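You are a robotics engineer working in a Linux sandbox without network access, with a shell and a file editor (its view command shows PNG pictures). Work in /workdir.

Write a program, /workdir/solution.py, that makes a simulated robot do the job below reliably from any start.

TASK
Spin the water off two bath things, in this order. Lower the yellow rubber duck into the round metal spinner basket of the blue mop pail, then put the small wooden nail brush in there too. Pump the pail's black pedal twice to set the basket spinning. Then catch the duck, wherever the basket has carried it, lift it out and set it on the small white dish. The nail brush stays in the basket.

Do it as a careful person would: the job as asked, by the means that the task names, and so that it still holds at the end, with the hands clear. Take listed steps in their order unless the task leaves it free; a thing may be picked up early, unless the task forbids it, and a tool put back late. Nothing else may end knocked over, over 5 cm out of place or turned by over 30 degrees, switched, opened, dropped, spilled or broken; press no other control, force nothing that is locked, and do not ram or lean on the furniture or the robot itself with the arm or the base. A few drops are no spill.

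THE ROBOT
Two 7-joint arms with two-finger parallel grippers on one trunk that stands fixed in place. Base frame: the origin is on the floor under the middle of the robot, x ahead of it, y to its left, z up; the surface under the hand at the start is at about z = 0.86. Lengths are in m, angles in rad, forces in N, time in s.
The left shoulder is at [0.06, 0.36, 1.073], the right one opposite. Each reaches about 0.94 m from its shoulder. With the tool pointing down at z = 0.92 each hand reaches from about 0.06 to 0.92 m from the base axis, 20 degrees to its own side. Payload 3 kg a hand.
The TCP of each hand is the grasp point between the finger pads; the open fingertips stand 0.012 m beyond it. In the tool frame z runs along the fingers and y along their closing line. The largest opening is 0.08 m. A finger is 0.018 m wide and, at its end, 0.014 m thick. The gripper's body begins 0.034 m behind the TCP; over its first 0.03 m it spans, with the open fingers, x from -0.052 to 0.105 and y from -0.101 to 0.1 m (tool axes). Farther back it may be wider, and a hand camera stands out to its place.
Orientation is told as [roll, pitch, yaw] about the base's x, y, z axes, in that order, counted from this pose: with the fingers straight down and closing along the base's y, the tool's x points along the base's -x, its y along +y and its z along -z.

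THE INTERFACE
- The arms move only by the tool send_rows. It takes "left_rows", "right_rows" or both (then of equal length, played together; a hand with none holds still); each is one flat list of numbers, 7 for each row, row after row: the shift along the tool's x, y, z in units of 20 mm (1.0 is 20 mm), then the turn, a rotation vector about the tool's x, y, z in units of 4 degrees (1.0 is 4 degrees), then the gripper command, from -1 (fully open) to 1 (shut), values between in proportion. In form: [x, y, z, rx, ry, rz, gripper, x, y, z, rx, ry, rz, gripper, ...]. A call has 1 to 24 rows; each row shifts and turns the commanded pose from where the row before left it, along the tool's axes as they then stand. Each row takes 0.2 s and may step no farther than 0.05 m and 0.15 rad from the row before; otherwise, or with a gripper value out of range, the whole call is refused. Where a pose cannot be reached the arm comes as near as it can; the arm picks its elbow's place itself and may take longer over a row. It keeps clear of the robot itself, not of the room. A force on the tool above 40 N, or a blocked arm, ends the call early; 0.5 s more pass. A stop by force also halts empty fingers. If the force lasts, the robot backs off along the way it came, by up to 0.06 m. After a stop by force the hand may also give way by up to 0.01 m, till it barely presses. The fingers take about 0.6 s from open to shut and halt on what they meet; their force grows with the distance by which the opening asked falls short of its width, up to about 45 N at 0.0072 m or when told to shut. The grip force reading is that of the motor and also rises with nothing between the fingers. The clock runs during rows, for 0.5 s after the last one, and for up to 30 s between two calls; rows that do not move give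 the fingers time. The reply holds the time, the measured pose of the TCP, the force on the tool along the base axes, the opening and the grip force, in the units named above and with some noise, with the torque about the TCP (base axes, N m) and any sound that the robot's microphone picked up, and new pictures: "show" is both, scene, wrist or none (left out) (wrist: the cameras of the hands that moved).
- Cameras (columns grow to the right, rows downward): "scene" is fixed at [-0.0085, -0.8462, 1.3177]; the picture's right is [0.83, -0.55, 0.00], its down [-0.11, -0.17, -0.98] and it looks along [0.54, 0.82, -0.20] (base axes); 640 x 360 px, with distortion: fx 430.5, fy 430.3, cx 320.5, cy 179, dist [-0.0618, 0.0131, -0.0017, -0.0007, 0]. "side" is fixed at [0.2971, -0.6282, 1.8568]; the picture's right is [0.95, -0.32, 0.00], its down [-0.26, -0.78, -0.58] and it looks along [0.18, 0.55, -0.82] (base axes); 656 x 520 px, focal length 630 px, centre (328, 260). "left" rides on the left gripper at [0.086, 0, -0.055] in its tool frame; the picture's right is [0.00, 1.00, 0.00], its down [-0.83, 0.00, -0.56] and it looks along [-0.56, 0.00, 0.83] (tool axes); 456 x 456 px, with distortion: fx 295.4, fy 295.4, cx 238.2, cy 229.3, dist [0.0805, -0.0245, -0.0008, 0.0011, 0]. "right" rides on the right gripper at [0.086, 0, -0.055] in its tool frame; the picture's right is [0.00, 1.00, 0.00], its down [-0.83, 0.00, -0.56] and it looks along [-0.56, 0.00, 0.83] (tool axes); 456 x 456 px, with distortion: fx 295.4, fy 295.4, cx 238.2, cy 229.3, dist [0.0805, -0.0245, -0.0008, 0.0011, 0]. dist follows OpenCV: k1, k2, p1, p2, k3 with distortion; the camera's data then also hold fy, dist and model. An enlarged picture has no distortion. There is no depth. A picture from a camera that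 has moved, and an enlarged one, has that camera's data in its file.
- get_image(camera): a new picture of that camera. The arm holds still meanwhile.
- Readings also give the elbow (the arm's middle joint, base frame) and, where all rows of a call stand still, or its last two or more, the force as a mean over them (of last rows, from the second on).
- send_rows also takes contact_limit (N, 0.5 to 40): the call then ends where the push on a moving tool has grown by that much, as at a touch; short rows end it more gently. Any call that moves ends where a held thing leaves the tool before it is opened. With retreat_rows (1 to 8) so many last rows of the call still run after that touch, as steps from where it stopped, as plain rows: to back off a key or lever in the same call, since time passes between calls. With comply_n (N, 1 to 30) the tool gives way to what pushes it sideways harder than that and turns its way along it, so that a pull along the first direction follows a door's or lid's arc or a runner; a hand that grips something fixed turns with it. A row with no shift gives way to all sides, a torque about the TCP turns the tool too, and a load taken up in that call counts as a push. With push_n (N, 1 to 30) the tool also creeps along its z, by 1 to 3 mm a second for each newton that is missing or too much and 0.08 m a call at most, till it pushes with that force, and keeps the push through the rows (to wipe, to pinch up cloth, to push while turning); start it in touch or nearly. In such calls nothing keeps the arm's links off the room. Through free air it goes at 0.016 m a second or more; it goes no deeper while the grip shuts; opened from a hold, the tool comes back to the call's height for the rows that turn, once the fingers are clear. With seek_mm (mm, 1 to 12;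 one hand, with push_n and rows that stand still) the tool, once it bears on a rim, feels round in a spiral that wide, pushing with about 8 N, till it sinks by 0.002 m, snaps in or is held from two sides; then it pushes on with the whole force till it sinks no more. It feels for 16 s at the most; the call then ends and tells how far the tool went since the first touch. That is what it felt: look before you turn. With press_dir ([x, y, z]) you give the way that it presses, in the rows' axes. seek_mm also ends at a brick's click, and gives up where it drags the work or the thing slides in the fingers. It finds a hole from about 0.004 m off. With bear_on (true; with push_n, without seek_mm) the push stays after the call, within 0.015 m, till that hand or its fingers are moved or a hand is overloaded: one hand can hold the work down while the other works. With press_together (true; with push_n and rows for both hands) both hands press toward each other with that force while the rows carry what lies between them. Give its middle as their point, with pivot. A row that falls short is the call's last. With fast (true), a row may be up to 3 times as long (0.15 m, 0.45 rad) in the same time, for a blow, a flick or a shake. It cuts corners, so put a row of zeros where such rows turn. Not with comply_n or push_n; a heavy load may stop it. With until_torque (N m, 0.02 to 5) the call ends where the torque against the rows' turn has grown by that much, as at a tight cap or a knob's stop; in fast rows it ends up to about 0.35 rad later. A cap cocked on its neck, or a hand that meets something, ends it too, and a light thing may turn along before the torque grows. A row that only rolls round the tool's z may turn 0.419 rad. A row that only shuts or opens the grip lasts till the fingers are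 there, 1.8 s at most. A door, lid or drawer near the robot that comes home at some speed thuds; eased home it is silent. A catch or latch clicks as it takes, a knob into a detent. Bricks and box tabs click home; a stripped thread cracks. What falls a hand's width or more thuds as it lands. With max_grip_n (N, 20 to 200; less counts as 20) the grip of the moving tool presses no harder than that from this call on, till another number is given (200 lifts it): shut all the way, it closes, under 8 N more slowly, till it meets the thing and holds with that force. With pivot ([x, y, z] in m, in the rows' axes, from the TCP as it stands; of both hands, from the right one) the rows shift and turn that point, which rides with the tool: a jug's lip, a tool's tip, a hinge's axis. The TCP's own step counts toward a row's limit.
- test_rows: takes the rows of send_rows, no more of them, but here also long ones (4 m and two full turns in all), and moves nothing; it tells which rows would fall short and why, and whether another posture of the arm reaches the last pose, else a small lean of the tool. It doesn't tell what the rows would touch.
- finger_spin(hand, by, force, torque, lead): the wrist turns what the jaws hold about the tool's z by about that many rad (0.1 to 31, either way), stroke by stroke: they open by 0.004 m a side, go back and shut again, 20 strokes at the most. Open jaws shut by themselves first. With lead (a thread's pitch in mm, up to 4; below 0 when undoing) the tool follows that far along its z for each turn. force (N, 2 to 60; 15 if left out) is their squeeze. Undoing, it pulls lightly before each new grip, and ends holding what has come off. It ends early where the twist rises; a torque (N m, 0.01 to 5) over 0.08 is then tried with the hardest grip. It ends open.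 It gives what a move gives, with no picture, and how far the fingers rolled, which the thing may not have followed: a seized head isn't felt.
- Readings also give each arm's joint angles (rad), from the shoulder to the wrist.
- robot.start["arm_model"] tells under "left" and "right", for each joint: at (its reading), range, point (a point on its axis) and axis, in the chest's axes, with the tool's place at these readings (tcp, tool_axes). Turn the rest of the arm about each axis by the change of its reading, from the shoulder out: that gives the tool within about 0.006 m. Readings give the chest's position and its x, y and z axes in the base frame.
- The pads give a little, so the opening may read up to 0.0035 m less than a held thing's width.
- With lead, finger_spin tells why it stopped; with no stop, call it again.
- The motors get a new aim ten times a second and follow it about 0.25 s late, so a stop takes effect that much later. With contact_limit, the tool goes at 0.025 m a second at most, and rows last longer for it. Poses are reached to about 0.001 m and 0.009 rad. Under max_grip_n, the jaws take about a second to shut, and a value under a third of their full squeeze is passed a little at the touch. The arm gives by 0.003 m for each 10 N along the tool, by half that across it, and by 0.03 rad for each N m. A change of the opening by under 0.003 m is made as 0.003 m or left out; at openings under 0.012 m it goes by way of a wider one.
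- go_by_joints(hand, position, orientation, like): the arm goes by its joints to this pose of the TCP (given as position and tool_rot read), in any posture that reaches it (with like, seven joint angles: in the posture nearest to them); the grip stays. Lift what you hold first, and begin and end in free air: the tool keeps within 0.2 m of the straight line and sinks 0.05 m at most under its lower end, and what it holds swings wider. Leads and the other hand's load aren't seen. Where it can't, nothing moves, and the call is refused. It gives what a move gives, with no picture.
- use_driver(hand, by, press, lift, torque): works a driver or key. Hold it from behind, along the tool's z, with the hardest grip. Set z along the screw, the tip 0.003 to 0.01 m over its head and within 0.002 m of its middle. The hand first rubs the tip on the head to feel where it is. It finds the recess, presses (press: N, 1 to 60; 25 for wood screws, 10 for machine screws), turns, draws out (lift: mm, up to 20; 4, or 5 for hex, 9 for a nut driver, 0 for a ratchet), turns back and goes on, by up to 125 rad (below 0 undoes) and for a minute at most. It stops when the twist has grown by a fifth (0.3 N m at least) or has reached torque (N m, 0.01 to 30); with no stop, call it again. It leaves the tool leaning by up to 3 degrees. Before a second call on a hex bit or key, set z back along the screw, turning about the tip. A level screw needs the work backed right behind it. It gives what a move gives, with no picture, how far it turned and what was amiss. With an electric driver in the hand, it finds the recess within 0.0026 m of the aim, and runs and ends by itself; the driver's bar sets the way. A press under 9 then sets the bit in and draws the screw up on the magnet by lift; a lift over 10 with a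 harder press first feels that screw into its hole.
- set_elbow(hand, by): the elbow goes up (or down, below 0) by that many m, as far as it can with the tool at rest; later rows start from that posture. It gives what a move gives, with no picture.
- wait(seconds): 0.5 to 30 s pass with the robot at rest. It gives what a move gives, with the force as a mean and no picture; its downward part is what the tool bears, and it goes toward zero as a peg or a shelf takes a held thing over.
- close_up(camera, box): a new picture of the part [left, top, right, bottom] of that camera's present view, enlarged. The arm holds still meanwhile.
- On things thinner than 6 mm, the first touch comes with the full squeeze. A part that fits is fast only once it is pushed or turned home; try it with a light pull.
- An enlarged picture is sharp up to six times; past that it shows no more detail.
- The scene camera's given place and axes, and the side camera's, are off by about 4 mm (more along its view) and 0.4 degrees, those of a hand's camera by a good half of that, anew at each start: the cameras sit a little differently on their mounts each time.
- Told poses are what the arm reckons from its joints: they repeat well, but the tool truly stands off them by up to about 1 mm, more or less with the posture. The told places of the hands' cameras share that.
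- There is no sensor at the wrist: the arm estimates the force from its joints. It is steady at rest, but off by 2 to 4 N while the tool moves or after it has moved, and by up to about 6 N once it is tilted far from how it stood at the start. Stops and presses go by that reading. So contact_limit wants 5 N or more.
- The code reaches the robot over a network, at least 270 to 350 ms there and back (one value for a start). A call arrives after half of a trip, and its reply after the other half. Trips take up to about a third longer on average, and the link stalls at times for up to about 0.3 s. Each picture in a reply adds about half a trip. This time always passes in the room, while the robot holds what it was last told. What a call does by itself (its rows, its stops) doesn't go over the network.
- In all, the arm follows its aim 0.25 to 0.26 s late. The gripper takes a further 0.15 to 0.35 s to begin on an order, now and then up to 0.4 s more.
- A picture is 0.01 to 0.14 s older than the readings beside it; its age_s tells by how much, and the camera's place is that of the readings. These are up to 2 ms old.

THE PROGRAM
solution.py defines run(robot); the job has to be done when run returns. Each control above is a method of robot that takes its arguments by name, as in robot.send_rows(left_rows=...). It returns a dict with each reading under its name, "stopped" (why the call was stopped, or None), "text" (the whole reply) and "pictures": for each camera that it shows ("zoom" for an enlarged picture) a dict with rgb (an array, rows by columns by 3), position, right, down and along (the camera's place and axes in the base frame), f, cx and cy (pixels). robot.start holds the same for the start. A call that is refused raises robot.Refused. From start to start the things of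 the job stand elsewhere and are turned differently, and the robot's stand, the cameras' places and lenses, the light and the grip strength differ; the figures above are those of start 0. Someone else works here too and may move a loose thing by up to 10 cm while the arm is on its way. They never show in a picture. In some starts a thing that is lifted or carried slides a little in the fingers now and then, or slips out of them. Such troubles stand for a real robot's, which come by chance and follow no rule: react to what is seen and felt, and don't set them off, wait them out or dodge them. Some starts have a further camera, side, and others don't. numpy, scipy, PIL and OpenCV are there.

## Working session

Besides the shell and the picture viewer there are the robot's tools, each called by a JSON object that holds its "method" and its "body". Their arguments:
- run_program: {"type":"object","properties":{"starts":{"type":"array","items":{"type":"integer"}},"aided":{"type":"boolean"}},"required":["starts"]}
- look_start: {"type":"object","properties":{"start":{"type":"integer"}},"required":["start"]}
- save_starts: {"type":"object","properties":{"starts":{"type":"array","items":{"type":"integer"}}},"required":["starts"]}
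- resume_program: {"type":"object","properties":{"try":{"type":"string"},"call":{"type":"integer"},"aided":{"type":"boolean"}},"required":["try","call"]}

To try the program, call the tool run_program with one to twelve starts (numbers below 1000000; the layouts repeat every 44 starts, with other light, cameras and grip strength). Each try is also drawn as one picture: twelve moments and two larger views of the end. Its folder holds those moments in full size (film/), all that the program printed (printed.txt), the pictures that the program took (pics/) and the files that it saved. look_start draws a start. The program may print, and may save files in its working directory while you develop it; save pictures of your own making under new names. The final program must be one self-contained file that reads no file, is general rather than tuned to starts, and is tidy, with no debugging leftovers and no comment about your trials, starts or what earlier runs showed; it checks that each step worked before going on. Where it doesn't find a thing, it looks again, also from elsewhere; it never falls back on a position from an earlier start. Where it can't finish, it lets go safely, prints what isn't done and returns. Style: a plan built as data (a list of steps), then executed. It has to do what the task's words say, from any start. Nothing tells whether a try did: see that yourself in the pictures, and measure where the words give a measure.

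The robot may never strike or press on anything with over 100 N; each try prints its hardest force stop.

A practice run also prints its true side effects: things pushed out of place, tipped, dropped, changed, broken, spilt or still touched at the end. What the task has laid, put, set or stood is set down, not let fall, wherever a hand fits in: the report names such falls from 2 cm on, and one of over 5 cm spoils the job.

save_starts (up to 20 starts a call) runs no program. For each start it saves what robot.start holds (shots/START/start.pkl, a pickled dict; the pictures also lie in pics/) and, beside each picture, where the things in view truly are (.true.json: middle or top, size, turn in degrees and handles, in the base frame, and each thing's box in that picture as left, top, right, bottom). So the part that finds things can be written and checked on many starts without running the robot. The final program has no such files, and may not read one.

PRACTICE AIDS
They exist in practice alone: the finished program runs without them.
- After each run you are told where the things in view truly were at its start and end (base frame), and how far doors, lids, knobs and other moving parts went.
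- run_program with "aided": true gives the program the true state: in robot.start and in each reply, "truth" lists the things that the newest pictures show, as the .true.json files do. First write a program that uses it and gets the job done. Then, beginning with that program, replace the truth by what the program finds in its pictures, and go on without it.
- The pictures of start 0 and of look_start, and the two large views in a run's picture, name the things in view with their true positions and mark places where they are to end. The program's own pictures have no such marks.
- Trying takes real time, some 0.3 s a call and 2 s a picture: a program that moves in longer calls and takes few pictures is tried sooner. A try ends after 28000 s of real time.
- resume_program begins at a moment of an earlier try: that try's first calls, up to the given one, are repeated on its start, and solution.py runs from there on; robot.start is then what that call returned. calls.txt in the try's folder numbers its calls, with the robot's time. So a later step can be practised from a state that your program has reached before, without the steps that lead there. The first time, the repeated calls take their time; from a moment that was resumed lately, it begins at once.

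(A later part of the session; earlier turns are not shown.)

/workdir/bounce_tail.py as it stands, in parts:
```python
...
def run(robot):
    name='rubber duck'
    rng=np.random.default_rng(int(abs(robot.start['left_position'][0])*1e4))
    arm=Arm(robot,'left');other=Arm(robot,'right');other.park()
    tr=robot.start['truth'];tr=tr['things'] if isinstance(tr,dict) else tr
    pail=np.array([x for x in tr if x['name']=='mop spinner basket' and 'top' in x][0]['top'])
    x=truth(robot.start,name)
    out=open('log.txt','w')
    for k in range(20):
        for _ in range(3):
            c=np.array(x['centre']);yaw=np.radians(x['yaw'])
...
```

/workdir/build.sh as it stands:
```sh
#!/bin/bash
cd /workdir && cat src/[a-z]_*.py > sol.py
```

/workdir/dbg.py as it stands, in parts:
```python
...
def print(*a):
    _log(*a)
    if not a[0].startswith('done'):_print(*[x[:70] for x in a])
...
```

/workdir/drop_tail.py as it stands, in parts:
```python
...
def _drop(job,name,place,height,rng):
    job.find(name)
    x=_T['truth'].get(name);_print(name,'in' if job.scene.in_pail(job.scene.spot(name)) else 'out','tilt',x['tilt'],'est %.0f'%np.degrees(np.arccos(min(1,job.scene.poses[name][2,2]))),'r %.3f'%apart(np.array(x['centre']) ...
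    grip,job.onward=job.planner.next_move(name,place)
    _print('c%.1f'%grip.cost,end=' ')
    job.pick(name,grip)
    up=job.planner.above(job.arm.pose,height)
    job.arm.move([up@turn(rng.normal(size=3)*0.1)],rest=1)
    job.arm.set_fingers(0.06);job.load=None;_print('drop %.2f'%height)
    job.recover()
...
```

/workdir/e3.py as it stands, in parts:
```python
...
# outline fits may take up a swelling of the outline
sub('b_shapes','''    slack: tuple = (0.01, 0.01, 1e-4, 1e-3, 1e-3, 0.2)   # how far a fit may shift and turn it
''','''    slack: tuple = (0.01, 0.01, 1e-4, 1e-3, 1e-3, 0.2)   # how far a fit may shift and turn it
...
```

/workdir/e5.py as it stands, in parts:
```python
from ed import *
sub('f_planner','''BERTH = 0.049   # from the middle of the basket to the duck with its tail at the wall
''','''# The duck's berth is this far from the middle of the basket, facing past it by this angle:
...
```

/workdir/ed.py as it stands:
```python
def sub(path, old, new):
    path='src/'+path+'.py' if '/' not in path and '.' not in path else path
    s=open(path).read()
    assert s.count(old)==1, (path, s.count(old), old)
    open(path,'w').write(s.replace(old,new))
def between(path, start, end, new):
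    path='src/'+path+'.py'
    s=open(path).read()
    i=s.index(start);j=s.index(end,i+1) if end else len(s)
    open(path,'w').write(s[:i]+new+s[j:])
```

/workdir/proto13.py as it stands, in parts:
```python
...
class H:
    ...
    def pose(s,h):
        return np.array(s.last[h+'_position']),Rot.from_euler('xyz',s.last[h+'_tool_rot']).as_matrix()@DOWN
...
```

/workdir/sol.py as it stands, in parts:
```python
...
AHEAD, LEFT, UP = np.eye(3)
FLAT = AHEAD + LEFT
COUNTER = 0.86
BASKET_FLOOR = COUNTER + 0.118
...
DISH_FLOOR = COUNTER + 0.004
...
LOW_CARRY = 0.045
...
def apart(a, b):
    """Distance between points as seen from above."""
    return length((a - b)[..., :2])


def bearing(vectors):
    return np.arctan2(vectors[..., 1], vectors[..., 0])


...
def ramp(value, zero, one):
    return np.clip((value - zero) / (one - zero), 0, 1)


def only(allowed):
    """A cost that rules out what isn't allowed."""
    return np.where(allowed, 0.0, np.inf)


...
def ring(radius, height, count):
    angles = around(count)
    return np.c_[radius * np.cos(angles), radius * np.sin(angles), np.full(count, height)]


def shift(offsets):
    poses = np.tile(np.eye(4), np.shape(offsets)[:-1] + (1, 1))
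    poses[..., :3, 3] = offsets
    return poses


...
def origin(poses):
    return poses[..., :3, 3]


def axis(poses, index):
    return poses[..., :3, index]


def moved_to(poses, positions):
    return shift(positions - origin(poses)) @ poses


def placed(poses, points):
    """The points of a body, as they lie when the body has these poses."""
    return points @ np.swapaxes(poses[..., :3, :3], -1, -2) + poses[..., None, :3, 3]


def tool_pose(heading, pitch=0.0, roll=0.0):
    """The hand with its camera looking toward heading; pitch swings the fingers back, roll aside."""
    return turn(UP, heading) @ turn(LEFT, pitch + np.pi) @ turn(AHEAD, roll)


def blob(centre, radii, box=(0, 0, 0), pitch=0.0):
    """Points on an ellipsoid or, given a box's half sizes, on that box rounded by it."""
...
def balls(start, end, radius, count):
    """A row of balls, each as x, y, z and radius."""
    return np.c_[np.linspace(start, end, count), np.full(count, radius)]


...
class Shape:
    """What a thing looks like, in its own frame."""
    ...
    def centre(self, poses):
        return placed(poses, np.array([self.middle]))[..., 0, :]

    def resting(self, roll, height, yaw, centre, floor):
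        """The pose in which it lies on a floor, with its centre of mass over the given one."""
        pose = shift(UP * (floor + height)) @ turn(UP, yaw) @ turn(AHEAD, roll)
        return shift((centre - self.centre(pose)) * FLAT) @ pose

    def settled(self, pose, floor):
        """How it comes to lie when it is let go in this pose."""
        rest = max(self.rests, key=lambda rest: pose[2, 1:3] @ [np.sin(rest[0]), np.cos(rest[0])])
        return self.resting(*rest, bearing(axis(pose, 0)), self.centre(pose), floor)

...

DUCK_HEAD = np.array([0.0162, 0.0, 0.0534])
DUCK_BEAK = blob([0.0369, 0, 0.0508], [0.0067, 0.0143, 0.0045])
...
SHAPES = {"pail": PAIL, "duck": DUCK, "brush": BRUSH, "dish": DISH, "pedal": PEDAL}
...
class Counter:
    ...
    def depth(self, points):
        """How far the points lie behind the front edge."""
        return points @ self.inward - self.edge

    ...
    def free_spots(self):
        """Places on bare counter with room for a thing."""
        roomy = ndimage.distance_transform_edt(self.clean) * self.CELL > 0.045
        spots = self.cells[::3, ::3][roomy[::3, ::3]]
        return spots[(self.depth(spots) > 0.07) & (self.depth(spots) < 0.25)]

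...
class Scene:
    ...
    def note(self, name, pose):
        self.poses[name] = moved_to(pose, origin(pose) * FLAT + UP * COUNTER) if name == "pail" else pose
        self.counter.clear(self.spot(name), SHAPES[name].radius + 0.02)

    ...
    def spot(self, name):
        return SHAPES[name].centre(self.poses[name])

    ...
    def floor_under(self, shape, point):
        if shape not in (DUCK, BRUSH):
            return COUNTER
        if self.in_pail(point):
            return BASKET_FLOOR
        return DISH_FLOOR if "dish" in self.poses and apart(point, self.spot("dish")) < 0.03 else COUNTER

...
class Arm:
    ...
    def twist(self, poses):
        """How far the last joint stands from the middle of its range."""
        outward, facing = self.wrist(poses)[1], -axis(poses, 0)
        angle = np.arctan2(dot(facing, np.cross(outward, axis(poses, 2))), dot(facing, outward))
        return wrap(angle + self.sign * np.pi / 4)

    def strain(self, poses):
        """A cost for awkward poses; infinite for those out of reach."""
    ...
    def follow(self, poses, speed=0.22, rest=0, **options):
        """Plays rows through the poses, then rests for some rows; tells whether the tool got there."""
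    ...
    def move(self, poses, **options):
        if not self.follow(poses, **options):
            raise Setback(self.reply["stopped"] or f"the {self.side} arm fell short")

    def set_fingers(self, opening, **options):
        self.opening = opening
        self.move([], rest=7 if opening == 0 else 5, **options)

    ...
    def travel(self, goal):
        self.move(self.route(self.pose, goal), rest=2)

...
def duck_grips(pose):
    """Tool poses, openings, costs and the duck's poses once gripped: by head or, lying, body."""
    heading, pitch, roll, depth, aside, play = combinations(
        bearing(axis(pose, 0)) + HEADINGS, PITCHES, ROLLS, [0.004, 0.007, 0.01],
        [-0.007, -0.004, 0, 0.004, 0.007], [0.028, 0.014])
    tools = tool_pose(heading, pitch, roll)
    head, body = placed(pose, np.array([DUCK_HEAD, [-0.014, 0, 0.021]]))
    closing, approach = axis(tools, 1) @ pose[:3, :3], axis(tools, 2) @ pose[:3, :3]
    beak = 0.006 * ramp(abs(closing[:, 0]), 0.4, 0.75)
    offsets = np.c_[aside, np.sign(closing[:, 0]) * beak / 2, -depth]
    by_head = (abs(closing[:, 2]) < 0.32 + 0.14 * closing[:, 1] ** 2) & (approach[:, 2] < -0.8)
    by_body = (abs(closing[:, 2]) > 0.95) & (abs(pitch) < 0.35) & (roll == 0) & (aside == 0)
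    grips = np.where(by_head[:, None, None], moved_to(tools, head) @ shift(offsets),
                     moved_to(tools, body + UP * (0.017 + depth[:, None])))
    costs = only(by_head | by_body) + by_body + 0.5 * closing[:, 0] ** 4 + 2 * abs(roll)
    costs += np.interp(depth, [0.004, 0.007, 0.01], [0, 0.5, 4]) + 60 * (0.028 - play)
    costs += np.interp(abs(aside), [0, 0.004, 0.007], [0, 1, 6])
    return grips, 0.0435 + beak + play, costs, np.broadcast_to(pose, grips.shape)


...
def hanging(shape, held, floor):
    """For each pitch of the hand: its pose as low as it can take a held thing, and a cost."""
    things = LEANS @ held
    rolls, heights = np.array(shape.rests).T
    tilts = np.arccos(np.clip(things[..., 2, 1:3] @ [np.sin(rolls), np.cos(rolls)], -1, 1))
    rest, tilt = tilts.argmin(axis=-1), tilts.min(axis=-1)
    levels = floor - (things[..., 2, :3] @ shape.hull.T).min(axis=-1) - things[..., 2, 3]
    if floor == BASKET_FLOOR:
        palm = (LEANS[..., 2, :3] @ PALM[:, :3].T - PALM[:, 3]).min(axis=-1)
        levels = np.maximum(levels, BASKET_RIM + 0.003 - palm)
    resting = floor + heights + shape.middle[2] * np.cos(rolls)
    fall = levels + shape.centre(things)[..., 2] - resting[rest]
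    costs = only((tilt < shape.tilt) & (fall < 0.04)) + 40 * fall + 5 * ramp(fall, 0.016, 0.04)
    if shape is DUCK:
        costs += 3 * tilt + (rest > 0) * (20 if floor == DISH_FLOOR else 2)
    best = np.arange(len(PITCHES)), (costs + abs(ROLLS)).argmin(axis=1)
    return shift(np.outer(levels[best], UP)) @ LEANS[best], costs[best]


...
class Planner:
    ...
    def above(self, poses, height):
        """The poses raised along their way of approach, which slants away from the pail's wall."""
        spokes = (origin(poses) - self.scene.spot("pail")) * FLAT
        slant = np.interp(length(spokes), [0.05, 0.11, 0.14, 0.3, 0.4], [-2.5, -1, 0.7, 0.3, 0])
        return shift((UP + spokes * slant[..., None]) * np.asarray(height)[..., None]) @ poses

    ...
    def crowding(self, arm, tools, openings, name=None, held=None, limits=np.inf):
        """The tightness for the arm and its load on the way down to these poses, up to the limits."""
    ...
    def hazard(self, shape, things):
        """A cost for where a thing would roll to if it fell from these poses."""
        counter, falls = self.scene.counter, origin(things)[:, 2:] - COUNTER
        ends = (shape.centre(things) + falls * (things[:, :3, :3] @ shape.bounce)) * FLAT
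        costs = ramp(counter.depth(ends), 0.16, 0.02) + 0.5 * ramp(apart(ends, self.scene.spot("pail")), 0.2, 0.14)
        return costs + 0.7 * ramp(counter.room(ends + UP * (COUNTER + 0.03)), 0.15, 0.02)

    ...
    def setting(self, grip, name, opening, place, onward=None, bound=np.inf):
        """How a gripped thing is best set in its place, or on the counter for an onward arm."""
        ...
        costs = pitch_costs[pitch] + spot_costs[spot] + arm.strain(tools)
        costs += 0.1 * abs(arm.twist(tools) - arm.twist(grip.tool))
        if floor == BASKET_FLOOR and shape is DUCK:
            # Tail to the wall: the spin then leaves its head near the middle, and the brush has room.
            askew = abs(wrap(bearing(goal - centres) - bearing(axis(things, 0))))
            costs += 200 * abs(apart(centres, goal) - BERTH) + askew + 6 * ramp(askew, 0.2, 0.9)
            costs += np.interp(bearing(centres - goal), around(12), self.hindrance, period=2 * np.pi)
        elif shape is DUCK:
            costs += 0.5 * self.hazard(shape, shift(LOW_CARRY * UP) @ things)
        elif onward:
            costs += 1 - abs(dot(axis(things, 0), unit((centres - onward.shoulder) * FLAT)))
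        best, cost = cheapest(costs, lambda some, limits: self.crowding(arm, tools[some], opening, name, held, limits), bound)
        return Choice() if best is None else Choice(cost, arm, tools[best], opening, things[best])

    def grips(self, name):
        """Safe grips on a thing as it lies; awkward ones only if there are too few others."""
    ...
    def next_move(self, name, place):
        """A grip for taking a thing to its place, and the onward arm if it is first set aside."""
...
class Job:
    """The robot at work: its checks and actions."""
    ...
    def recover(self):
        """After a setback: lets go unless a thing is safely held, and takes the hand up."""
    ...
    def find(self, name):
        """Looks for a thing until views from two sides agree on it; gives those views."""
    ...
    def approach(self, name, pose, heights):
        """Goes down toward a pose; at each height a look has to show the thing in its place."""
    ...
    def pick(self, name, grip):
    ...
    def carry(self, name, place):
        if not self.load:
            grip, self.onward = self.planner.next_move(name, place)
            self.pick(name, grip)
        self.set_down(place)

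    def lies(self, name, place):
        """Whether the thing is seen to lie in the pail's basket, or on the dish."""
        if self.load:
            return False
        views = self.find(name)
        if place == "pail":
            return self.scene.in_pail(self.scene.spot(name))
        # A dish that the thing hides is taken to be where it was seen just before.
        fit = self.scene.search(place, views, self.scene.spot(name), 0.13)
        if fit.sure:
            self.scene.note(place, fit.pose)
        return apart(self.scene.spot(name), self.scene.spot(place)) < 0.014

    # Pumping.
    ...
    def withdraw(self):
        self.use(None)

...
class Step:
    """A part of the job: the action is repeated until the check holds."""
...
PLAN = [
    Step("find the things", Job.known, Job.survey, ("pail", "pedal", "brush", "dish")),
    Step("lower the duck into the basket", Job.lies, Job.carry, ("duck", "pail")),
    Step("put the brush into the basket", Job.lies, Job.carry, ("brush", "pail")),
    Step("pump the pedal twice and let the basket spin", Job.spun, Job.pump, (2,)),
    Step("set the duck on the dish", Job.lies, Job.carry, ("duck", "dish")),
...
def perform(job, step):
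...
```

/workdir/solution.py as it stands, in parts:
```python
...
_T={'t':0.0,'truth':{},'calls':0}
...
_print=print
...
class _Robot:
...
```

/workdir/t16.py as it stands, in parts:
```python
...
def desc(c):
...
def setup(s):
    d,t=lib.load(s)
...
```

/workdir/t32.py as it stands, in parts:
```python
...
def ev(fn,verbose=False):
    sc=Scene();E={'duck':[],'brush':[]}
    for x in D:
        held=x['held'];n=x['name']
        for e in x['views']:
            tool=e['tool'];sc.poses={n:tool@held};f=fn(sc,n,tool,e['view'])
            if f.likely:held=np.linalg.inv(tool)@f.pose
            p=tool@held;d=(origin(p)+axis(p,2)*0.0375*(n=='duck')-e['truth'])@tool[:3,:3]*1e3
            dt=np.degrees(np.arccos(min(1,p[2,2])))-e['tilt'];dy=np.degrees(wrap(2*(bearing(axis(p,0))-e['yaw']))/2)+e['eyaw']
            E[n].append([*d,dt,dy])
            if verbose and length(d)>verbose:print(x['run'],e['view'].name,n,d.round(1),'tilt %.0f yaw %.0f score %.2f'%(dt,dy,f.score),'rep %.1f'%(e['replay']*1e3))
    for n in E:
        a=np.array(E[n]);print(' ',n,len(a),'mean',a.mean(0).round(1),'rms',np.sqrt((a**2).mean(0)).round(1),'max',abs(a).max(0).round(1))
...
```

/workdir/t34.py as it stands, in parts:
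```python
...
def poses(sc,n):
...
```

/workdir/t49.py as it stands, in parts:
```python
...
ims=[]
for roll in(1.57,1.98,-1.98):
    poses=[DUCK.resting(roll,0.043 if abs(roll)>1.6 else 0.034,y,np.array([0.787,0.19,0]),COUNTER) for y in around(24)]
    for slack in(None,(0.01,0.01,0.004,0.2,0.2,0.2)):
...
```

View /workdir/view/a.png

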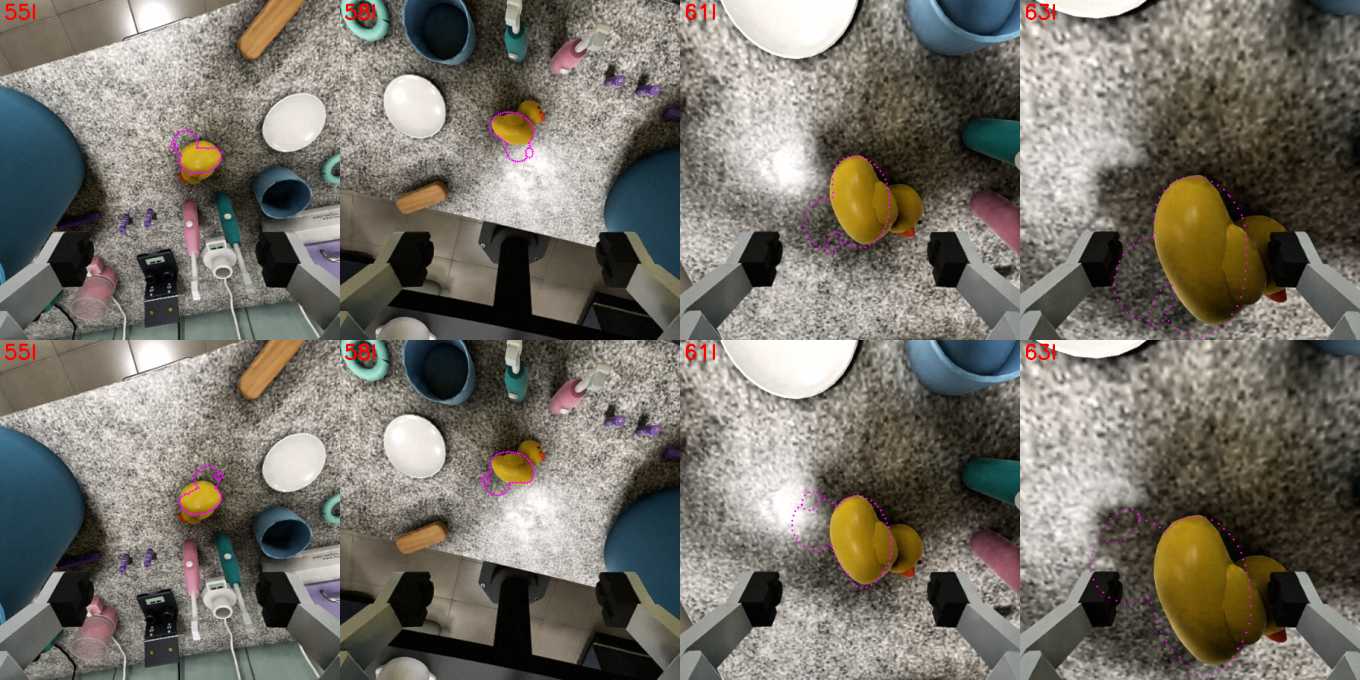

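```bash
cd /workdir && sed -i 's/np.array(\[0.787,0.19,0\])/np.array([0.815,0.19,0])/; s/for roll in(1.57,1.98,-1.98)/for roll in(-1.57,1.98,-1.98)/' t49.py && python3 t49.py | head -6
```

```text
-1.57 0.44 up in duck frame [-0. -1.  0.] h 0.0340 low -0.0010 [[0.826 0.192 0.894]] yaw -87
-1.57 0.60 up in duck frame [-0.01 -0.97 -0.23] h 0.0347 low -0.0040 [[0.824 0.19  0.886]] yaw -86
1.98 0.31 up in duck frame [ 0.    0.92 -0.4 ] h 0.0430 low 0.0001 [[0.827 0.199 0.888]] yaw 68
1.98 0.34 up in duck frame [ 0.04  0.83 -0.56] h 0.0441 low -0.0068 [[0.827 0.198 0.883]] yaw 63
-1.98 0.61 up in duck frame [ 0.   -0.92 -0.4 ] h 0.0430 low 0.0001 [[0.825 0.191 0.888]] yaw -84
-1.98 0.68 up in duck frame [ 0.18 -0.85 -0.49] h 0.0440 low -0.0007 [[0.824 0.19  0.886]] yaw -82
```

```bash
cd /workdir && python3 - <<'E'
from ed import *
between('b_shapes','DUCK_HEAD = ','BRUSH = ','''DUCK_NECK = np.array([0.0162, 0.0, 0.0534])
DUCK_HEAD = blob(DUCK_NECK, 0.0217)
DUCK_BEAK = blob([0.0369, 0, 0.0508], [0.0067, 0.0143, 0.0045])
DUCK_BODY = np.maximum(blob([-0.0046, 0, 0.0199], [0.0354, 0.035, 0.0228]), [-1, -1, 0])
DUCK_TAIL = blob([-0.0228, 0, 0.0202], [0.0237, 0.03, 0.0164], pitch=0.68)
DUCK = Shape(
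    patches={"yellow": [DUCK_HEAD, DUCK_BEAK, DUCK_BODY, DUCK_TAIL], "orange": [DUCK_BEAK]},
    core=(0.03, 0.0, 0.02), radius=0.046, yaws=24, middle=(0.0, 0.0, 0.03), tilt=0.25,
    rests=((0.0, 0.0), (2.03, 0.044), (-2.03, 0.044)), bounce=(0.9, 0.0, -3.0),
    hull=np.vstack([DUCK_BODY, DUCK_HEAD[::4]]),
    body=np.vstack([np.r_[DUCK_NECK, 0.022], balls([0.036, -0.007, 0.051], [0.036, 0.007, 0.051], 0.008, 2),
                    np.c_[ring(0.014, 0.021, 6) - 0.005 * AHEAD, np.full(6, 0.021)],
                    balls([-0.026, -0.01, 0.02], [-0.026, 0.01, 0.02], 0.017, 2)]))
'''.replace('DUCK_NECK','HEAD_CENTRE'))
sub('f_planner','np.array([DUCK_HEAD, [-0.014','np.array([HEAD_CENTRE, [-0.014')
sub('f_planner','''    by_head = (abs(closing[:, 2]) < 0.32 + 0.14 * closing[:, 1] ** 2) & (approach[:, 2] < -0.8)
    by_body = (abs(closing[:, 2]) > 0.95) & (abs(pitch) < 0.35) & (roll == 0) & (aside == 0)
''','''    lying = pose[2, 2] < 0
    by_head = (abs(closing[:, 2]) < 0.32 + 0.14 * closing[:, 1] ** 2) & (approach[:, 2] < (0.05 if lying else -0.8))
    by_body = lying & (abs(closing[:, 2]) > 0.87) & (abs(pitch) < 0.35) & (roll == 0) & (aside == 0)
''')
sub('f_planner','''    costs = only((tilt < shape.tilt) & (fall < 0.04)) + 40 * fall + 5 * ramp(fall, 0.016, 0.04)
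    if shape is DUCK:
        costs += 3 * tilt + (rest > 0) * (20 if floor == DISH_FLOOR else 2)
''','''    costs = only(tilt < shape.tilt)
    if shape is DUCK:
        # A duck that has toppled is stood up on the counter: let go well aslant, it rocks upright.
        if floor == COUNTER:
            costs = np.minimum(costs, 3 + only(tilt < 0.85))
        costs += 3 * tilt + 20 * (rest > 0)
    costs += only(fall < 0.04) + 40 * fall + 5 * ramp(fall, 0.016, 0.04)
''')
sub('g_job','''        return apart(self.scene.spot(name), self.scene.spot(place)) < 0.014
''','''        upright = self.scene.poses[name][2, 2] > 0.7
        return upright and apart(self.scene.spot(name), self.scene.spot(place)) < 0.014
''')
sub('g_job','''"""Whether the thing is seen to lie in the pail's basket, or on the dish."""''','''"""Whether the thing is seen to lie in the pail's basket, or to stand on the dish."""''')
E
grep -n "DUCK_HEAD" src/*.py; ./build.sh; cat > t50.py <<'E'
import sys,time
from t16 import *
for s in [int(x) for x in sys.argv[1:]]:
  for k in range(3):
    job,t=setup(s);sc,pl=job.scene,job.planner;rng=np.random.default_rng(s*7+k)
    inb=k==2
    c=sc.spot('pail')+ring(0.035,0,50)[rng.integers(50)] if inb else sc.spot('duck')
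    sc.note('duck',DUCK.resting(*DUCK.rests[1+rng.integers(2)],rng.uniform(0,6.3),c,BASKET_FLOOR if inb else COUNTER))
    place='dish' if k else 'pail';out=''
    for i in range(5):
        t0=time.time()
        try:g,aside=pl.next_move('duck',place)
        except Setback as e:out+=' FAIL';break
        st=pl.setting(g,'duck',0.054,place,aside)
        out+=f' [{"aside " if aside else ""}{desc(g)} > {desc(st)} tilt {np.degrees(np.arccos(st.thing[2,2])):.0f} {time.time()-t0:.0f}s]'
        sc.note('duck',DUCK.settled(st.thing,sc.floor_under(DUCK,DUCK.centre(st.thing))))
        if aside:pl.relays.append(('duck',place))
        elif place=='pail' or sc.poses['duck'][2,2]>0.7:break
    print(s,k,out,flush=True)
E
python3 t50.py 0 1 2 3 4 5
```

```text
src/b_shapes.py:77:DUCK_HEAD = blob(HEAD_CENTRE, 0.0217)
src/b_shapes.py:82:    patches={"yellow": [DUCK_HEAD, DUCK_BEAK, DUCK_BODY, DUCK_TAIL], "orange": [DUCK_BEAK]},
src/b_shapes.py:85:    hull=np.vstack([DUCK_BODY, DUCK_HEAD[::4]]),
0 0  [aside r c 2.5 lean0.90 sp0.35 tw 1.1 > r c 5.9 lean0.60 sp0.61 tw-0.2 tilt 30 7s] [l c 0.1 lean0.00 sp0.41 tw-2.4 > l c 0.9 lean0.00 sp0.64 tw-1.4 tilt 0 1s]
0 1  [l c 1.1 lean0.00 sp0.42 tw 1.2 > l c20.2 lean0.00 sp0.42 tw 1.3 tilt 116 1s] [l c 1.1 lean0.00 sp0.42 tw 1.3 > l c20.2 lean0.00 sp0.42 tw 1.3 tilt 116 0s] [l c 1.1 lean0.00 sp0.42 tw 1.3 > l c20.2 lean0.00 sp0.42 tw 1.3 tilt 116 1s] [l c 1.1 lean0.00 sp0.42 tw 1.3 > l c20.2 lean0.00 sp0.42 tw 1.3 tilt 116 0s] [l c 1.1 lean0.00 sp0.42 tw 1.3 > l c20.2 lean0.00 sp0.42 tw 1.3 tilt 116 1s]
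0 2  [l c 2.5 lean0.15 sp0.68 tw 0.4 > l c20.4 lean0.15 sp0.42 tw 1.0 tilt 116 1s] [aside l c 1.6 lean0.45 sp0.40 tw-0.8 > l c 7.1 lean0.90 sp0.37 tw-2.0 tilt 39 1s] [l c 0.0 lean0.00 sp0.48 tw-0.4 > l c 0.1 lean0.00 sp0.43 tw-0.1 tilt 0 0s]
1 0  [aside r c 1.9 lean0.45 sp0.65 tw 2.4 > r c 6.5 lean0.90 sp0.49 tw 2.3 tilt 39 6s] [r c 0.0 lean0.00 sp0.60 tw 0.8 > r c 0.9 lean0.00 sp0.44 tw 0.9 tilt 0 1s]
1 1  [aside r c 2.1 lean0.60 sp0.65 tw 0.0 > r c 6.6 lean0.62 sp0.55 tw 0.1 tilt 48 2s] [l c 0.1 lean0.00 sp0.44 tw 0.5 > l c 0.5 lean0.00 sp0.48 tw 0.9 tilt 0 0s]
1 2  [l c 2.2 lean0.00 sp0.65 tw 0.3 > l c20.4 lean0.00 sp0.48 tw 0.7 tilt 116 1s] [aside l c 2.3 lean0.62 sp0.38 tw-0.9 > l c 7.3 lean0.66 sp0.36 tw-0.1 tilt 48 1s] [l c 0.1 lean0.00 sp0.46 tw-0.9 > l c 0.5 lean0.00 sp0.45 tw-1.7 tilt 0 0s]
2 0  [aside l c 1.8 lean0.45 sp0.47 tw-1.4 > l c 7.0 lean0.90 sp0.36 tw-2.4 tilt 39 7s] [l c 0.6 lean0.15 sp0.45 tw-1.3 > l c 1.9 lean0.00 sp0.59 tw-1.3 tilt 9 1s]
2 1  [aside l c 3.4 lean0.45 sp0.50 tw-1.3 > l c 7.2 lean0.90 sp0.36 tw-2.2 tilt 42 1s] [l c 0.2 lean0.00 sp0.47 tw 1.6 > l c 0.3 lean0.00 sp0.36 tw 2.4 tilt nan 0s]
2 2  [l c 1.6 lean0.00 sp0.58 tw-2.0 > l c20.5 lean0.00 sp0.36 tw-2.6 tilt 116 1s] [aside r c 1.9 lean0.90 sp0.60 tw 2.4 > r c 6.2 lean0.62 sp0.61 tw-1.1 tilt 31 2s] [l c 0.0 lean0.00 sp0.44 tw 0.1 > l c 0.1 lean0.00 sp0.36 tw 0.0 tilt 0 0s]
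3 0  [aside r c 4.3 lean0.62 sp0.70 tw 0.9 > r c 7.1 lean0.66 sp0.67 tw 0.2 tilt 48 5s] [l c 0.2 lean0.15 sp0.64 tw 0.9 > l c 3.3 lean0.30 sp0.68 tw-2.2 tilt 9 0s]
3 1  [aside l c 1.6 lean0.60 sp0.49 tw-2.1 > l c 7.2 lean0.62 sp0.53 tw 1.0 tilt 48 2s] [l c 0.0 lean0.00 sp0.61 tw-0.4 > l c 0.1 lean0.00 sp0.59 tw-0.3 tilt 0 0s]
3 2  [aside r c 3.5 lean0.15 sp0.65 tw-0.2 > r c21.9 lean0.15 sp0.69 tw-0.2 tilt 116 1s] [aside l c 2.2 lean0.45 sp0.69 tw-2.0 > l c 6.9 lean0.90 sp0.50 tw-2.3 tilt 42 1s] [l c 0.0 lean0.00 sp0.61 tw-0.6 > l c 0.1 lean0.00 sp0.59 tw-0.3 tilt 0 0s]
4 0  [l c 2.3 lean0.30 sp0.56 tw 0.3 > l c30.8 lean0.30 sp0.64 tw 0.3 tilt 116 5s]
4 1  FAIL
4 2  [l c 4.5 lean0.15 sp0.67 tw 0.9 > l c20.3 lean0.15 sp0.55 tw 0.9 tilt 116 1s] [aside l c 1.6 lean0.45 sp0.55 tw-0.9 > l c 6.9 lean0.90 sp0.43 tw-2.4 tilt 39 1s] [l c 0.0 lean0.00 sp0.53 tw-0.5 > l c 0.0 lean0.00 sp0.57 tw-0.5 tilt 0 0s]
5 0  [aside l c 9.8 lean0.66 sp0.60 tw-0.7 > l c 6.7 lean0.91 sp0.49 tw-2.2 tilt 36 6s] [l c 0.2 lean0.15 sp0.62 tw-0.4 > l c 1.6 lean0.15 sp0.68 tw-2.3 tilt 0 1s]
5 1  FAIL
5 2  [aside r c 2.3 lean0.15 sp0.66 tw-0.2 > r c22.7 lean0.30 sp0.68 tw-0.4 tilt 116 1s] [l c 1.1 lean0.00 sp0.56 tw-1.0 > l c20.2 lean0.00 sp0.59 tw 0.3 tilt 116 1s] [aside l c 1.5 lean0.45 sp0.66 tw-1.1 > l c 7.0 lean0.90 sp0.49 tw-2.1 tilt 42 1s] [l c 0.0 lean0.00 sp0.60 tw-0.5 > l c 0.1 lean0.00 sp0.61 tw-0.5 tilt 0 0s]/workdir/t50.py:15: RuntimeWarning: invalid value encountered in arccos
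  out+=f' [{"aside " if aside else ""}{desc(g)} > {desc(st)} tilt {np.degrees(np.arccos(st.thing[2,2])):.0f} {time.time()-t0:.0f}s]'
```

```bash
cd /workdir && cat > t51.py <<'E'
import sys,time
from t16 import *
for s,k in[(0,1),(4,1),(5,1),(4,0)]:
    job,t=setup(s);sc,pl=job.scene,job.planner;rng=np.random.default_rng(s*7+k)
    sc.note('duck',DUCK.resting(*DUCK.rests[1+rng.integers(2)],rng.uniform(0,6.3),sc.spot('duck'),COUNTER))
    p=sc.poses['duck'];print(s,k,'duck',sc.spot('duck').round(2),'pail',sc.spot('pail').round(2),'head dir %.0f'%np.degrees(bearing(axis(p,2))),'brush',sc.spot('brush').round(2))
    tools,op,costs,things=duck_grips(p)
    head=apart(origin(tools),placed(p,HEAD_CENTRE[None])[0])<0.016
    for arm in job.arms:
        tot=costs+arm.strain(tools)
        for nm,m in(('head',head),('body',~head)):
            i=np.flatnonzero(np.isfinite(tot)&m)
            cr=pl.crowding(arm,tools[i],op[i],'duck') if len(i) else np.zeros(0)
            ok=i[np.isfinite(cr)]
            hs=[hanging(DUCK,np.linalg.inv(tools[j])@p,COUNTER)[1].min() for j in ok]
            print('  ',arm.side,nm,np.sum(np.isfinite(costs)&m),len(i),len(ok),np.sort(hs)[:3].round(1),np.sort(tot[ok]+cr[np.isfinite(cr)]+hs)[:3].round(1))
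E
python3 t51.py
```

```text
0 1 duck [0.44 0.01 0.89] pail [ 0.53 -0.2   0.86] head dir -107 brush [0.46 0.14 0.88]
   left head 3540 840 0 [] []
   left body 60 60 60 [20.1 20.1 20.1] [21.1 21.2 21.3]
   right head 3540 1332 0 [] []
   right body 60 60 44 [20.1 20.1 20.1] [21.1 21.2 21.3]
4 1 duck [0.75 0.17 0.89] pail [ 0.68 -0.05  0.86] head dir -87 brush [0.6  0.23 0.88]
   left head 3540 890 0 [] []
   left body 60 56 0 [] []
   right head 3540 958 0 [] []
   right body 60 0 0 [] []
5 1 duck [0.82 0.16 0.89] pail [ 0.73 -0.1   0.86] head dir 54 brush [0.64 0.34 0.88]
   left head 3540 548 0 [] []
   left body 60 12 0 [] []
   right head 3540 0 0 [] []
   right body 60 0 0 [] []
4 0 duck [0.75 0.17 0.89] pail [ 0.68 -0.05  0.86] head dir 49 brush [0.6  0.23 0.88]
   left head 3540 828 0 [] []
   left body 60 30 6 [20. 20. 20.] [22.3 22.8 23.2]
   right head 3540 0 0 [] []
   right body 60 0 0 [] []
```

```bash
cd /workdir && python3 - <<'E'
from ed import *
sub('f_planner','(0.05 if lying else -0.8))','(0.5 if lying else -0.8))')
sub('f_planner','''    costs = only(by_head | by_body) + by_body + 0.5 * closing[:, 0] ** 4 + 2 * abs(roll)
''','''    costs = only(by_head | by_body) + by_body + 8 * by_head * ramp(approach[:, 2], 0.05, 0.5)
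    costs += 0.5 * closing[:, 0] ** 4 + 2 * abs(roll)
''')
sub('f_planner','''            costs += 0.5 * self.hazard(shape, shift(LOW_CARRY * UP) @ things)
''','''            costs += 0.5 * self.hazard(shape, shift(LOW_CARRY * UP) @ things)
            # One that still lies is best stood up next if its head is toward the robot.
            costs += 2 * (things[:, 2, 2] < 0) * (1 + axis(things, 2) @ self.scene.counter.inward)
''')
E
./build.sh; python3 t50.py 0 4 5 6 8 2>&1 | sed 's/ sp0...//g; s/ tw *-*[0-9.]*//g' | cut -c1-260
```

```text
0 0  [aside r c 2.5 lean0.90 > r c 5.9 lean0.60 tilt 30 7s] [l c 0.1 lean0.00 > l c 0.9 lean0.00 tilt 0 1s]
0 1  [l c 1.1 lean0.00 > l c21.3 lean0.00 tilt 116 1s] [aside r c 2.0 lean0.90 > r c 6.2 lean0.60 tilt 34 2s] [l c 0.0 lean0.00 > l c 0.1 lean0.00 tilt 0 0s]
0 2  [l c 2.5 lean0.15 > l c21.7 lean0.15 tilt 116 1s] [aside l c 1.5 lean0.45 > l c 7.1 lean0.90 tilt 39 2s] [l c 0.0 lean0.00 > l c 0.1 lean0.00 tilt 0 0s]
4 0  [l c 2.3 lean0.30 > l c30.8 lean0.30 tilt 116 6s]
4 1  FAIL
4 2  [l c 4.5 lean0.15 > l c21.0 lean0.15 tilt 116 1s] [aside l c 1.7 lean0.90 > l c 6.2 lean0.62 tilt 31 1s] [l c 0.0 lean0.00 > l c 0.1 lean0.00 tilt 0 0s]
5 0  [aside l c 9.8 lean0.66 > l c 6.7 lean0.91 tilt 36 6s] [l c 0.2 lean0.15 > l c 1.6 lean0.15 tilt 0 1s]
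5 1  [l c11.7 lean0.15 > l c21.7 lean0.15 tilt 116 1s] [aside l c 1.7 lean0.90 > l c 6.3 lean0.62 tilt 31 1s] [l c 0.0 lean0.00 > l c 0.1 lean0.00 tilt 0 0s]
5 2  [aside r c 2.8 lean0.00 > r c23.4 lean0.15 tilt 116 1s] [aside l c 1.4 lean0.45 > l c 7.1 lean0.90 tilt 42 2s] [l c 0.0 lean0.00 > l c 0.1 lean0.00 tilt 0 0s]
6 0  [aside l c 1.8 lean0.45 > l c 7.0 lean0.90 tilt 39 6s] [l c 0.2 lean0.15 > l c 5.4 lean0.30 tilt 9 1s]
6 1  [aside l c 1.4 lean0.45 > l c 7.2 lean0.90 tilt 42 2s] [l c 0.0 lean0.00 > l c 0.4 lean0.00 tilt 0 0s]
6 2  FAIL
8 0  [l c 1.9 lean0.30 > l c24.6 lean0.15 tilt 116 5s]
8 1  [aside l c 3.5 lean0.45 > l c 7.0 lean0.90 tilt 42 2s] [l c 0.0 lean0.00 > l c 0.1 lean0.00 tilt 0 0s]
8 2  [l c 4.8 lean0.00 > l c21.8 lean0.00 tilt 116 1s] [aside l c 1.5 lean0.45 > l c 6.9 lean0.90 tilt 39 1s] [l c 0.0 lean0.00 > l c 0.1 lean0.00 tilt 0 0s]
```

```bash
cd /workdir && cat mk.sh build.sh; cat > lie_tail.py <<'E'

# ======== lying duck experiment
def _lay(job,rng):
    sc,pl=job.scene,job.planner
    job.find('duck');p=sc.poses['duck']
    best=None
    for g in pl.grips('duck'):
        h=g.held;cl=axis(g.tool,1)@p[:3,:3];
        if abs(cl[0])>0.98 and axis(g.tool,0)[2]>0.4 and (best is None or g.cost<best.cost):best=g
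    job.pick('duck',best);arm=job.arm
    spots=sc.counter.free_spots()
    for o in('pail','pedal','brush','dish'):spots=spots[apart(spots,sc.spot(o))>SHAPES[o].radius+0.09]
    spots=spots[(sc.counter.depth(spots)<0.18)&(sc.counter.depth(spots)>0.1)]
    spot=spots[np.argmin(apart(spots,sc.spot('duck')))]
    head=bearing(arm.shoulder-spot)
    c=[moved_to(tool_pose(head+d,1.15),spot*FLAT+UP*(COUNTER+0.05)) for d in rng.uniform(-0.6,0.6,30)]
    c=[x for x in c if abs(arm.twist(x))<2.6 and np.isfinite(pl.crowding(arm,x[None],0.05,'duck')[0])]
    goal=c[0];_print('lay at',origin(goal).round(2),'tilt %.0f'%np.degrees(np.arccos((goal@job.held)[2,2])))
    arm.move([pl.above(arm.pose,0.04)]);arm.travel(pl.above(goal,0.05));arm.follow([shift(-0.012*UP)@goal],contact_limit=5)
    arm.set_fingers(0.075);job.load=None;arm.move([shift(0.06*UP)@arm.pose]);job.recover()
    job.find('duck');_print('now tilt',_T['truth']['duck']['tilt'],'est %.0f'%np.degrees(np.arccos(min(1,sc.poses['duck'][2,2]))))
def _up(job):
    job.find('duck');_print(' tilt',_T['truth']['duck']['tilt'],'est %.0f'%np.degrees(np.arccos(min(1,job.scene.poses['duck'][2,2]))));return job.scene.poses['duck'][2,2]>0.7
def run(robot):
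    robot=_Robot(robot);job=Job(robot);rng=np.random.default_rng(int(robot.start['left_position'][0]*1e4))
    perform(job,PLAN[0])
    for k in range(3):
        try:
            _lay(job,rng)
            perform(job,Step('right',_up,lambda j:j.carry('duck','dish')))
        except (Setback,Failure,IndexError,AttributeError) as e:_print('X',repr(e));job.recover()
    job.withdraw()
E
./mk.sh; cat lie_tail.py >> solution.py; python3 -c "
from sol import *
print(axis(tool_pose(0,-0.45),0))"
```

```text
#!/bin/bash
cd /workdir && ./build.sh && cat sol.py dbg.py > solution.py && python3 -c "import solution"
#!/bin/bash
cd /workdir && cat src/[a-z]_*.py > sol.py
[-0.9004471   0.         -0.43496553]
```

```bash
cd /workdir && sed -i 's/axis(g.tool,0)\[2\]>0.4/axis(g.tool,0)[2]<-0.4/' lie_tail.py && ./mk.sh && cat lie_tail.py >> solution.py
```

```text
(no output)
```

{"method": "run_program", "body": {"starts": [1,24], "aided": true}}

```text
start 1: the program ran to its end; ended at 102 s after 20 calls; force stops 0; side effects: none; picture: runs/034_start1/film.png
truly, at the start (base frame, m): rubber duck middle [0.441, 0.127, 0.898], turned 32.0 degrees; mop spinner basket top [0.53, -0.2, 0.978], turned 1.0 degrees; nail brush middle [0.568, 0.301, 0.877], turned 14.0 degrees; mop pail pedal middle [0.53, -0.417, 0.956], turned to -0.0 degrees (shut 0.0, open 42.0); tablet dish middle [0.604, 0.419, 0.867], turned -178.0 degrees; mop spinner basket middle [0.53, -0.2, 1.001], turned to 1.3 degrees (shut 0.0, open 360.0); spin mop pail middle [0.53, -0.21, 0.98], turned 0.0 degrees; toothbrush button middle [0.708, 0.17, 0.945], slid to -0.0 (shut 0.0, open 0.004); toothbrush button middle [0.708, 0.1, 0.945], slid to -0.0 (shut 0.0, open 0.004)
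truly, at the end (base frame, m): rubber duck middle [0.441, 0.127, 0.898], turned 32.0 degrees; mop spinner basket top [0.53, -0.2, 0.978], turned 1.0 degrees; nail brush middle [0.568, 0.301, 0.877], turned 14.0 degrees; mop pail pedal middle [0.53, -0.417, 0.956], turned to -0.0 degrees (shut 0.0, open 42.0); tablet dish middle [0.604, 0.419, 0.867], turned -178.0 degrees; cleaning tablet middle [0.48, 0.6, 0.863], turned -90.0 degrees; cleaning tablet middle [0.48, 0.54, 0.863], turned -90.0 degrees; water jug middle [0.555, 0.77, 0.93], turned 180.0 degrees
truly, parts that move: mop pail pedal turns from 0 (shut) to 42 (open) degrees: -0 at the start, -0 to -0 on the way, -0 at the end; mop spinner basket turns from 0 (shut) to 360 (open) degrees: 1.3 at the start, 1.3 to 1.3 on the way, 1.3 at the end; toothbrush button slides from 0 (shut) to 4 (open) mm: -0 at the start, -0 to -0 on the way, -0 at the end; brush washer switch slides from 0 (shut) to 14 (open) mm: 0 at the start, 0 to 0 on the way, 0 at the end; steriliser start button slides from 0 (shut) to 4 (open) mm: -0 at the start, -0 to -0 on the way, -0 at the end
X AttributeError("'NoneType' object has no attribute 'arm'")
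X AttributeError("'NoneType' object has no attribute 'arm'")
X AttributeError("'NoneType' object has no attribute 'arm'")

start 24: the program ran to its end; ended at 423 s after 99 calls; force stops 0; side effects: rubber duck on the floor; rubber duck was dropped, not set down; picture: runs/034_start24/film.png
truly, at the start (base frame, m): rubber duck middle [0.444, 0.16, 0.898], turned 109.0 degrees; mop spinner basket top [0.48, -0.15, 0.978], turned 1.0 degrees; nail brush middle [0.5, 0.065, 0.877], turned 166.0 degrees; mop pail pedal middle [0.48, -0.367, 0.956], turned to -0.0 degrees (shut 0.0, open 42.0); tablet dish middle [0.431, 0.478, 0.867], turned 3.0 degrees; mop spinner basket middle [0.48, -0.15, 1.001], turned to 1.3 degrees (shut 0.0, open 360.0); toothbrush button middle [0.658, 0.22, 0.945], slid to -0.0 (shut 0.0, open 0.004); toothbrush button middle [0.658, 0.15, 0.945], slid to -0.0 (shut 0.0, open 0.004)
truly, at the end (base frame, m): rubber duck middle [0.39, -0.082, 0.038], turned -115.0 degrees; mop spinner basket top [0.48, -0.15, 0.978], turned 1.0 degrees; nail brush middle [0.5, 0.065, 0.877], turned 166.0 degrees; mop pail pedal middle [0.48, -0.367, 0.956], turned to -0.0 degrees (shut 0.0, open 42.0); tablet dish middle [0.431, 0.478, 0.867], turned 3.0 degrees; cleaning tablet middle [0.43, 0.59, 0.863], turned -90.0 degrees; cleaning tablet middle [0.43, 0.65, 0.863], turned -90.0 degrees; small jug middle [0.498, -0.793, 0.908], turned -150.0 degrees; water jug middle [0.505, 0.82, 0.93], turned 180.0 degrees
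truly, parts that move: mop pail pedal turns from 0 (shut) to 42 (open) degrees: -0 at the start, -0 to -0 on the way, -0 at the end; mop spinner basket turns from 0 (shut) to 360 (open) degrees: 1.3 at the start, 1.3 to 1.3 on the way, 1.3 at the end; toothbrush button slides from 0 (shut) to 4 (open) mm: -0 at the start, -0 to -0 on the way, -0 at the end; brush washer switch slides from 0 (shut) to 14 (open) mm: 0 at the start, 0 to 0 on the way, 0 at the end; charger contact bridge turns from 0 (shut) to 115 (open) degrees: 115 at the start, 115 to 115 on the way, 115 at the end; steriliser start button slides from 0 (shut) to 4 (open) mm: -0 at the start, -0 to -0 on the way, -0 at the end; nail polish drawer slides from 0 (shut) to 370 (open) mm: 0 at the start, 0 to 0 on the way, 0 at the end; monday lid turns from 0 (shut) to 110 (open) degrees: -0 at the start, -0 to -0 on the way, -0 at the end
lay at [0.44 0.2  0.91] tilt 92
now tilt 90 est 116
 tilt 90 est 116
right: the duck is no longer where it was; trying again
 tilt 90 est 116
right: the hand met something on its way down; trying again
right: the duck slipped out of the fingers; trying again
X Failure('the duck was not found')
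X Failure('the duck was not found')
X Failure('the duck was not found')
```

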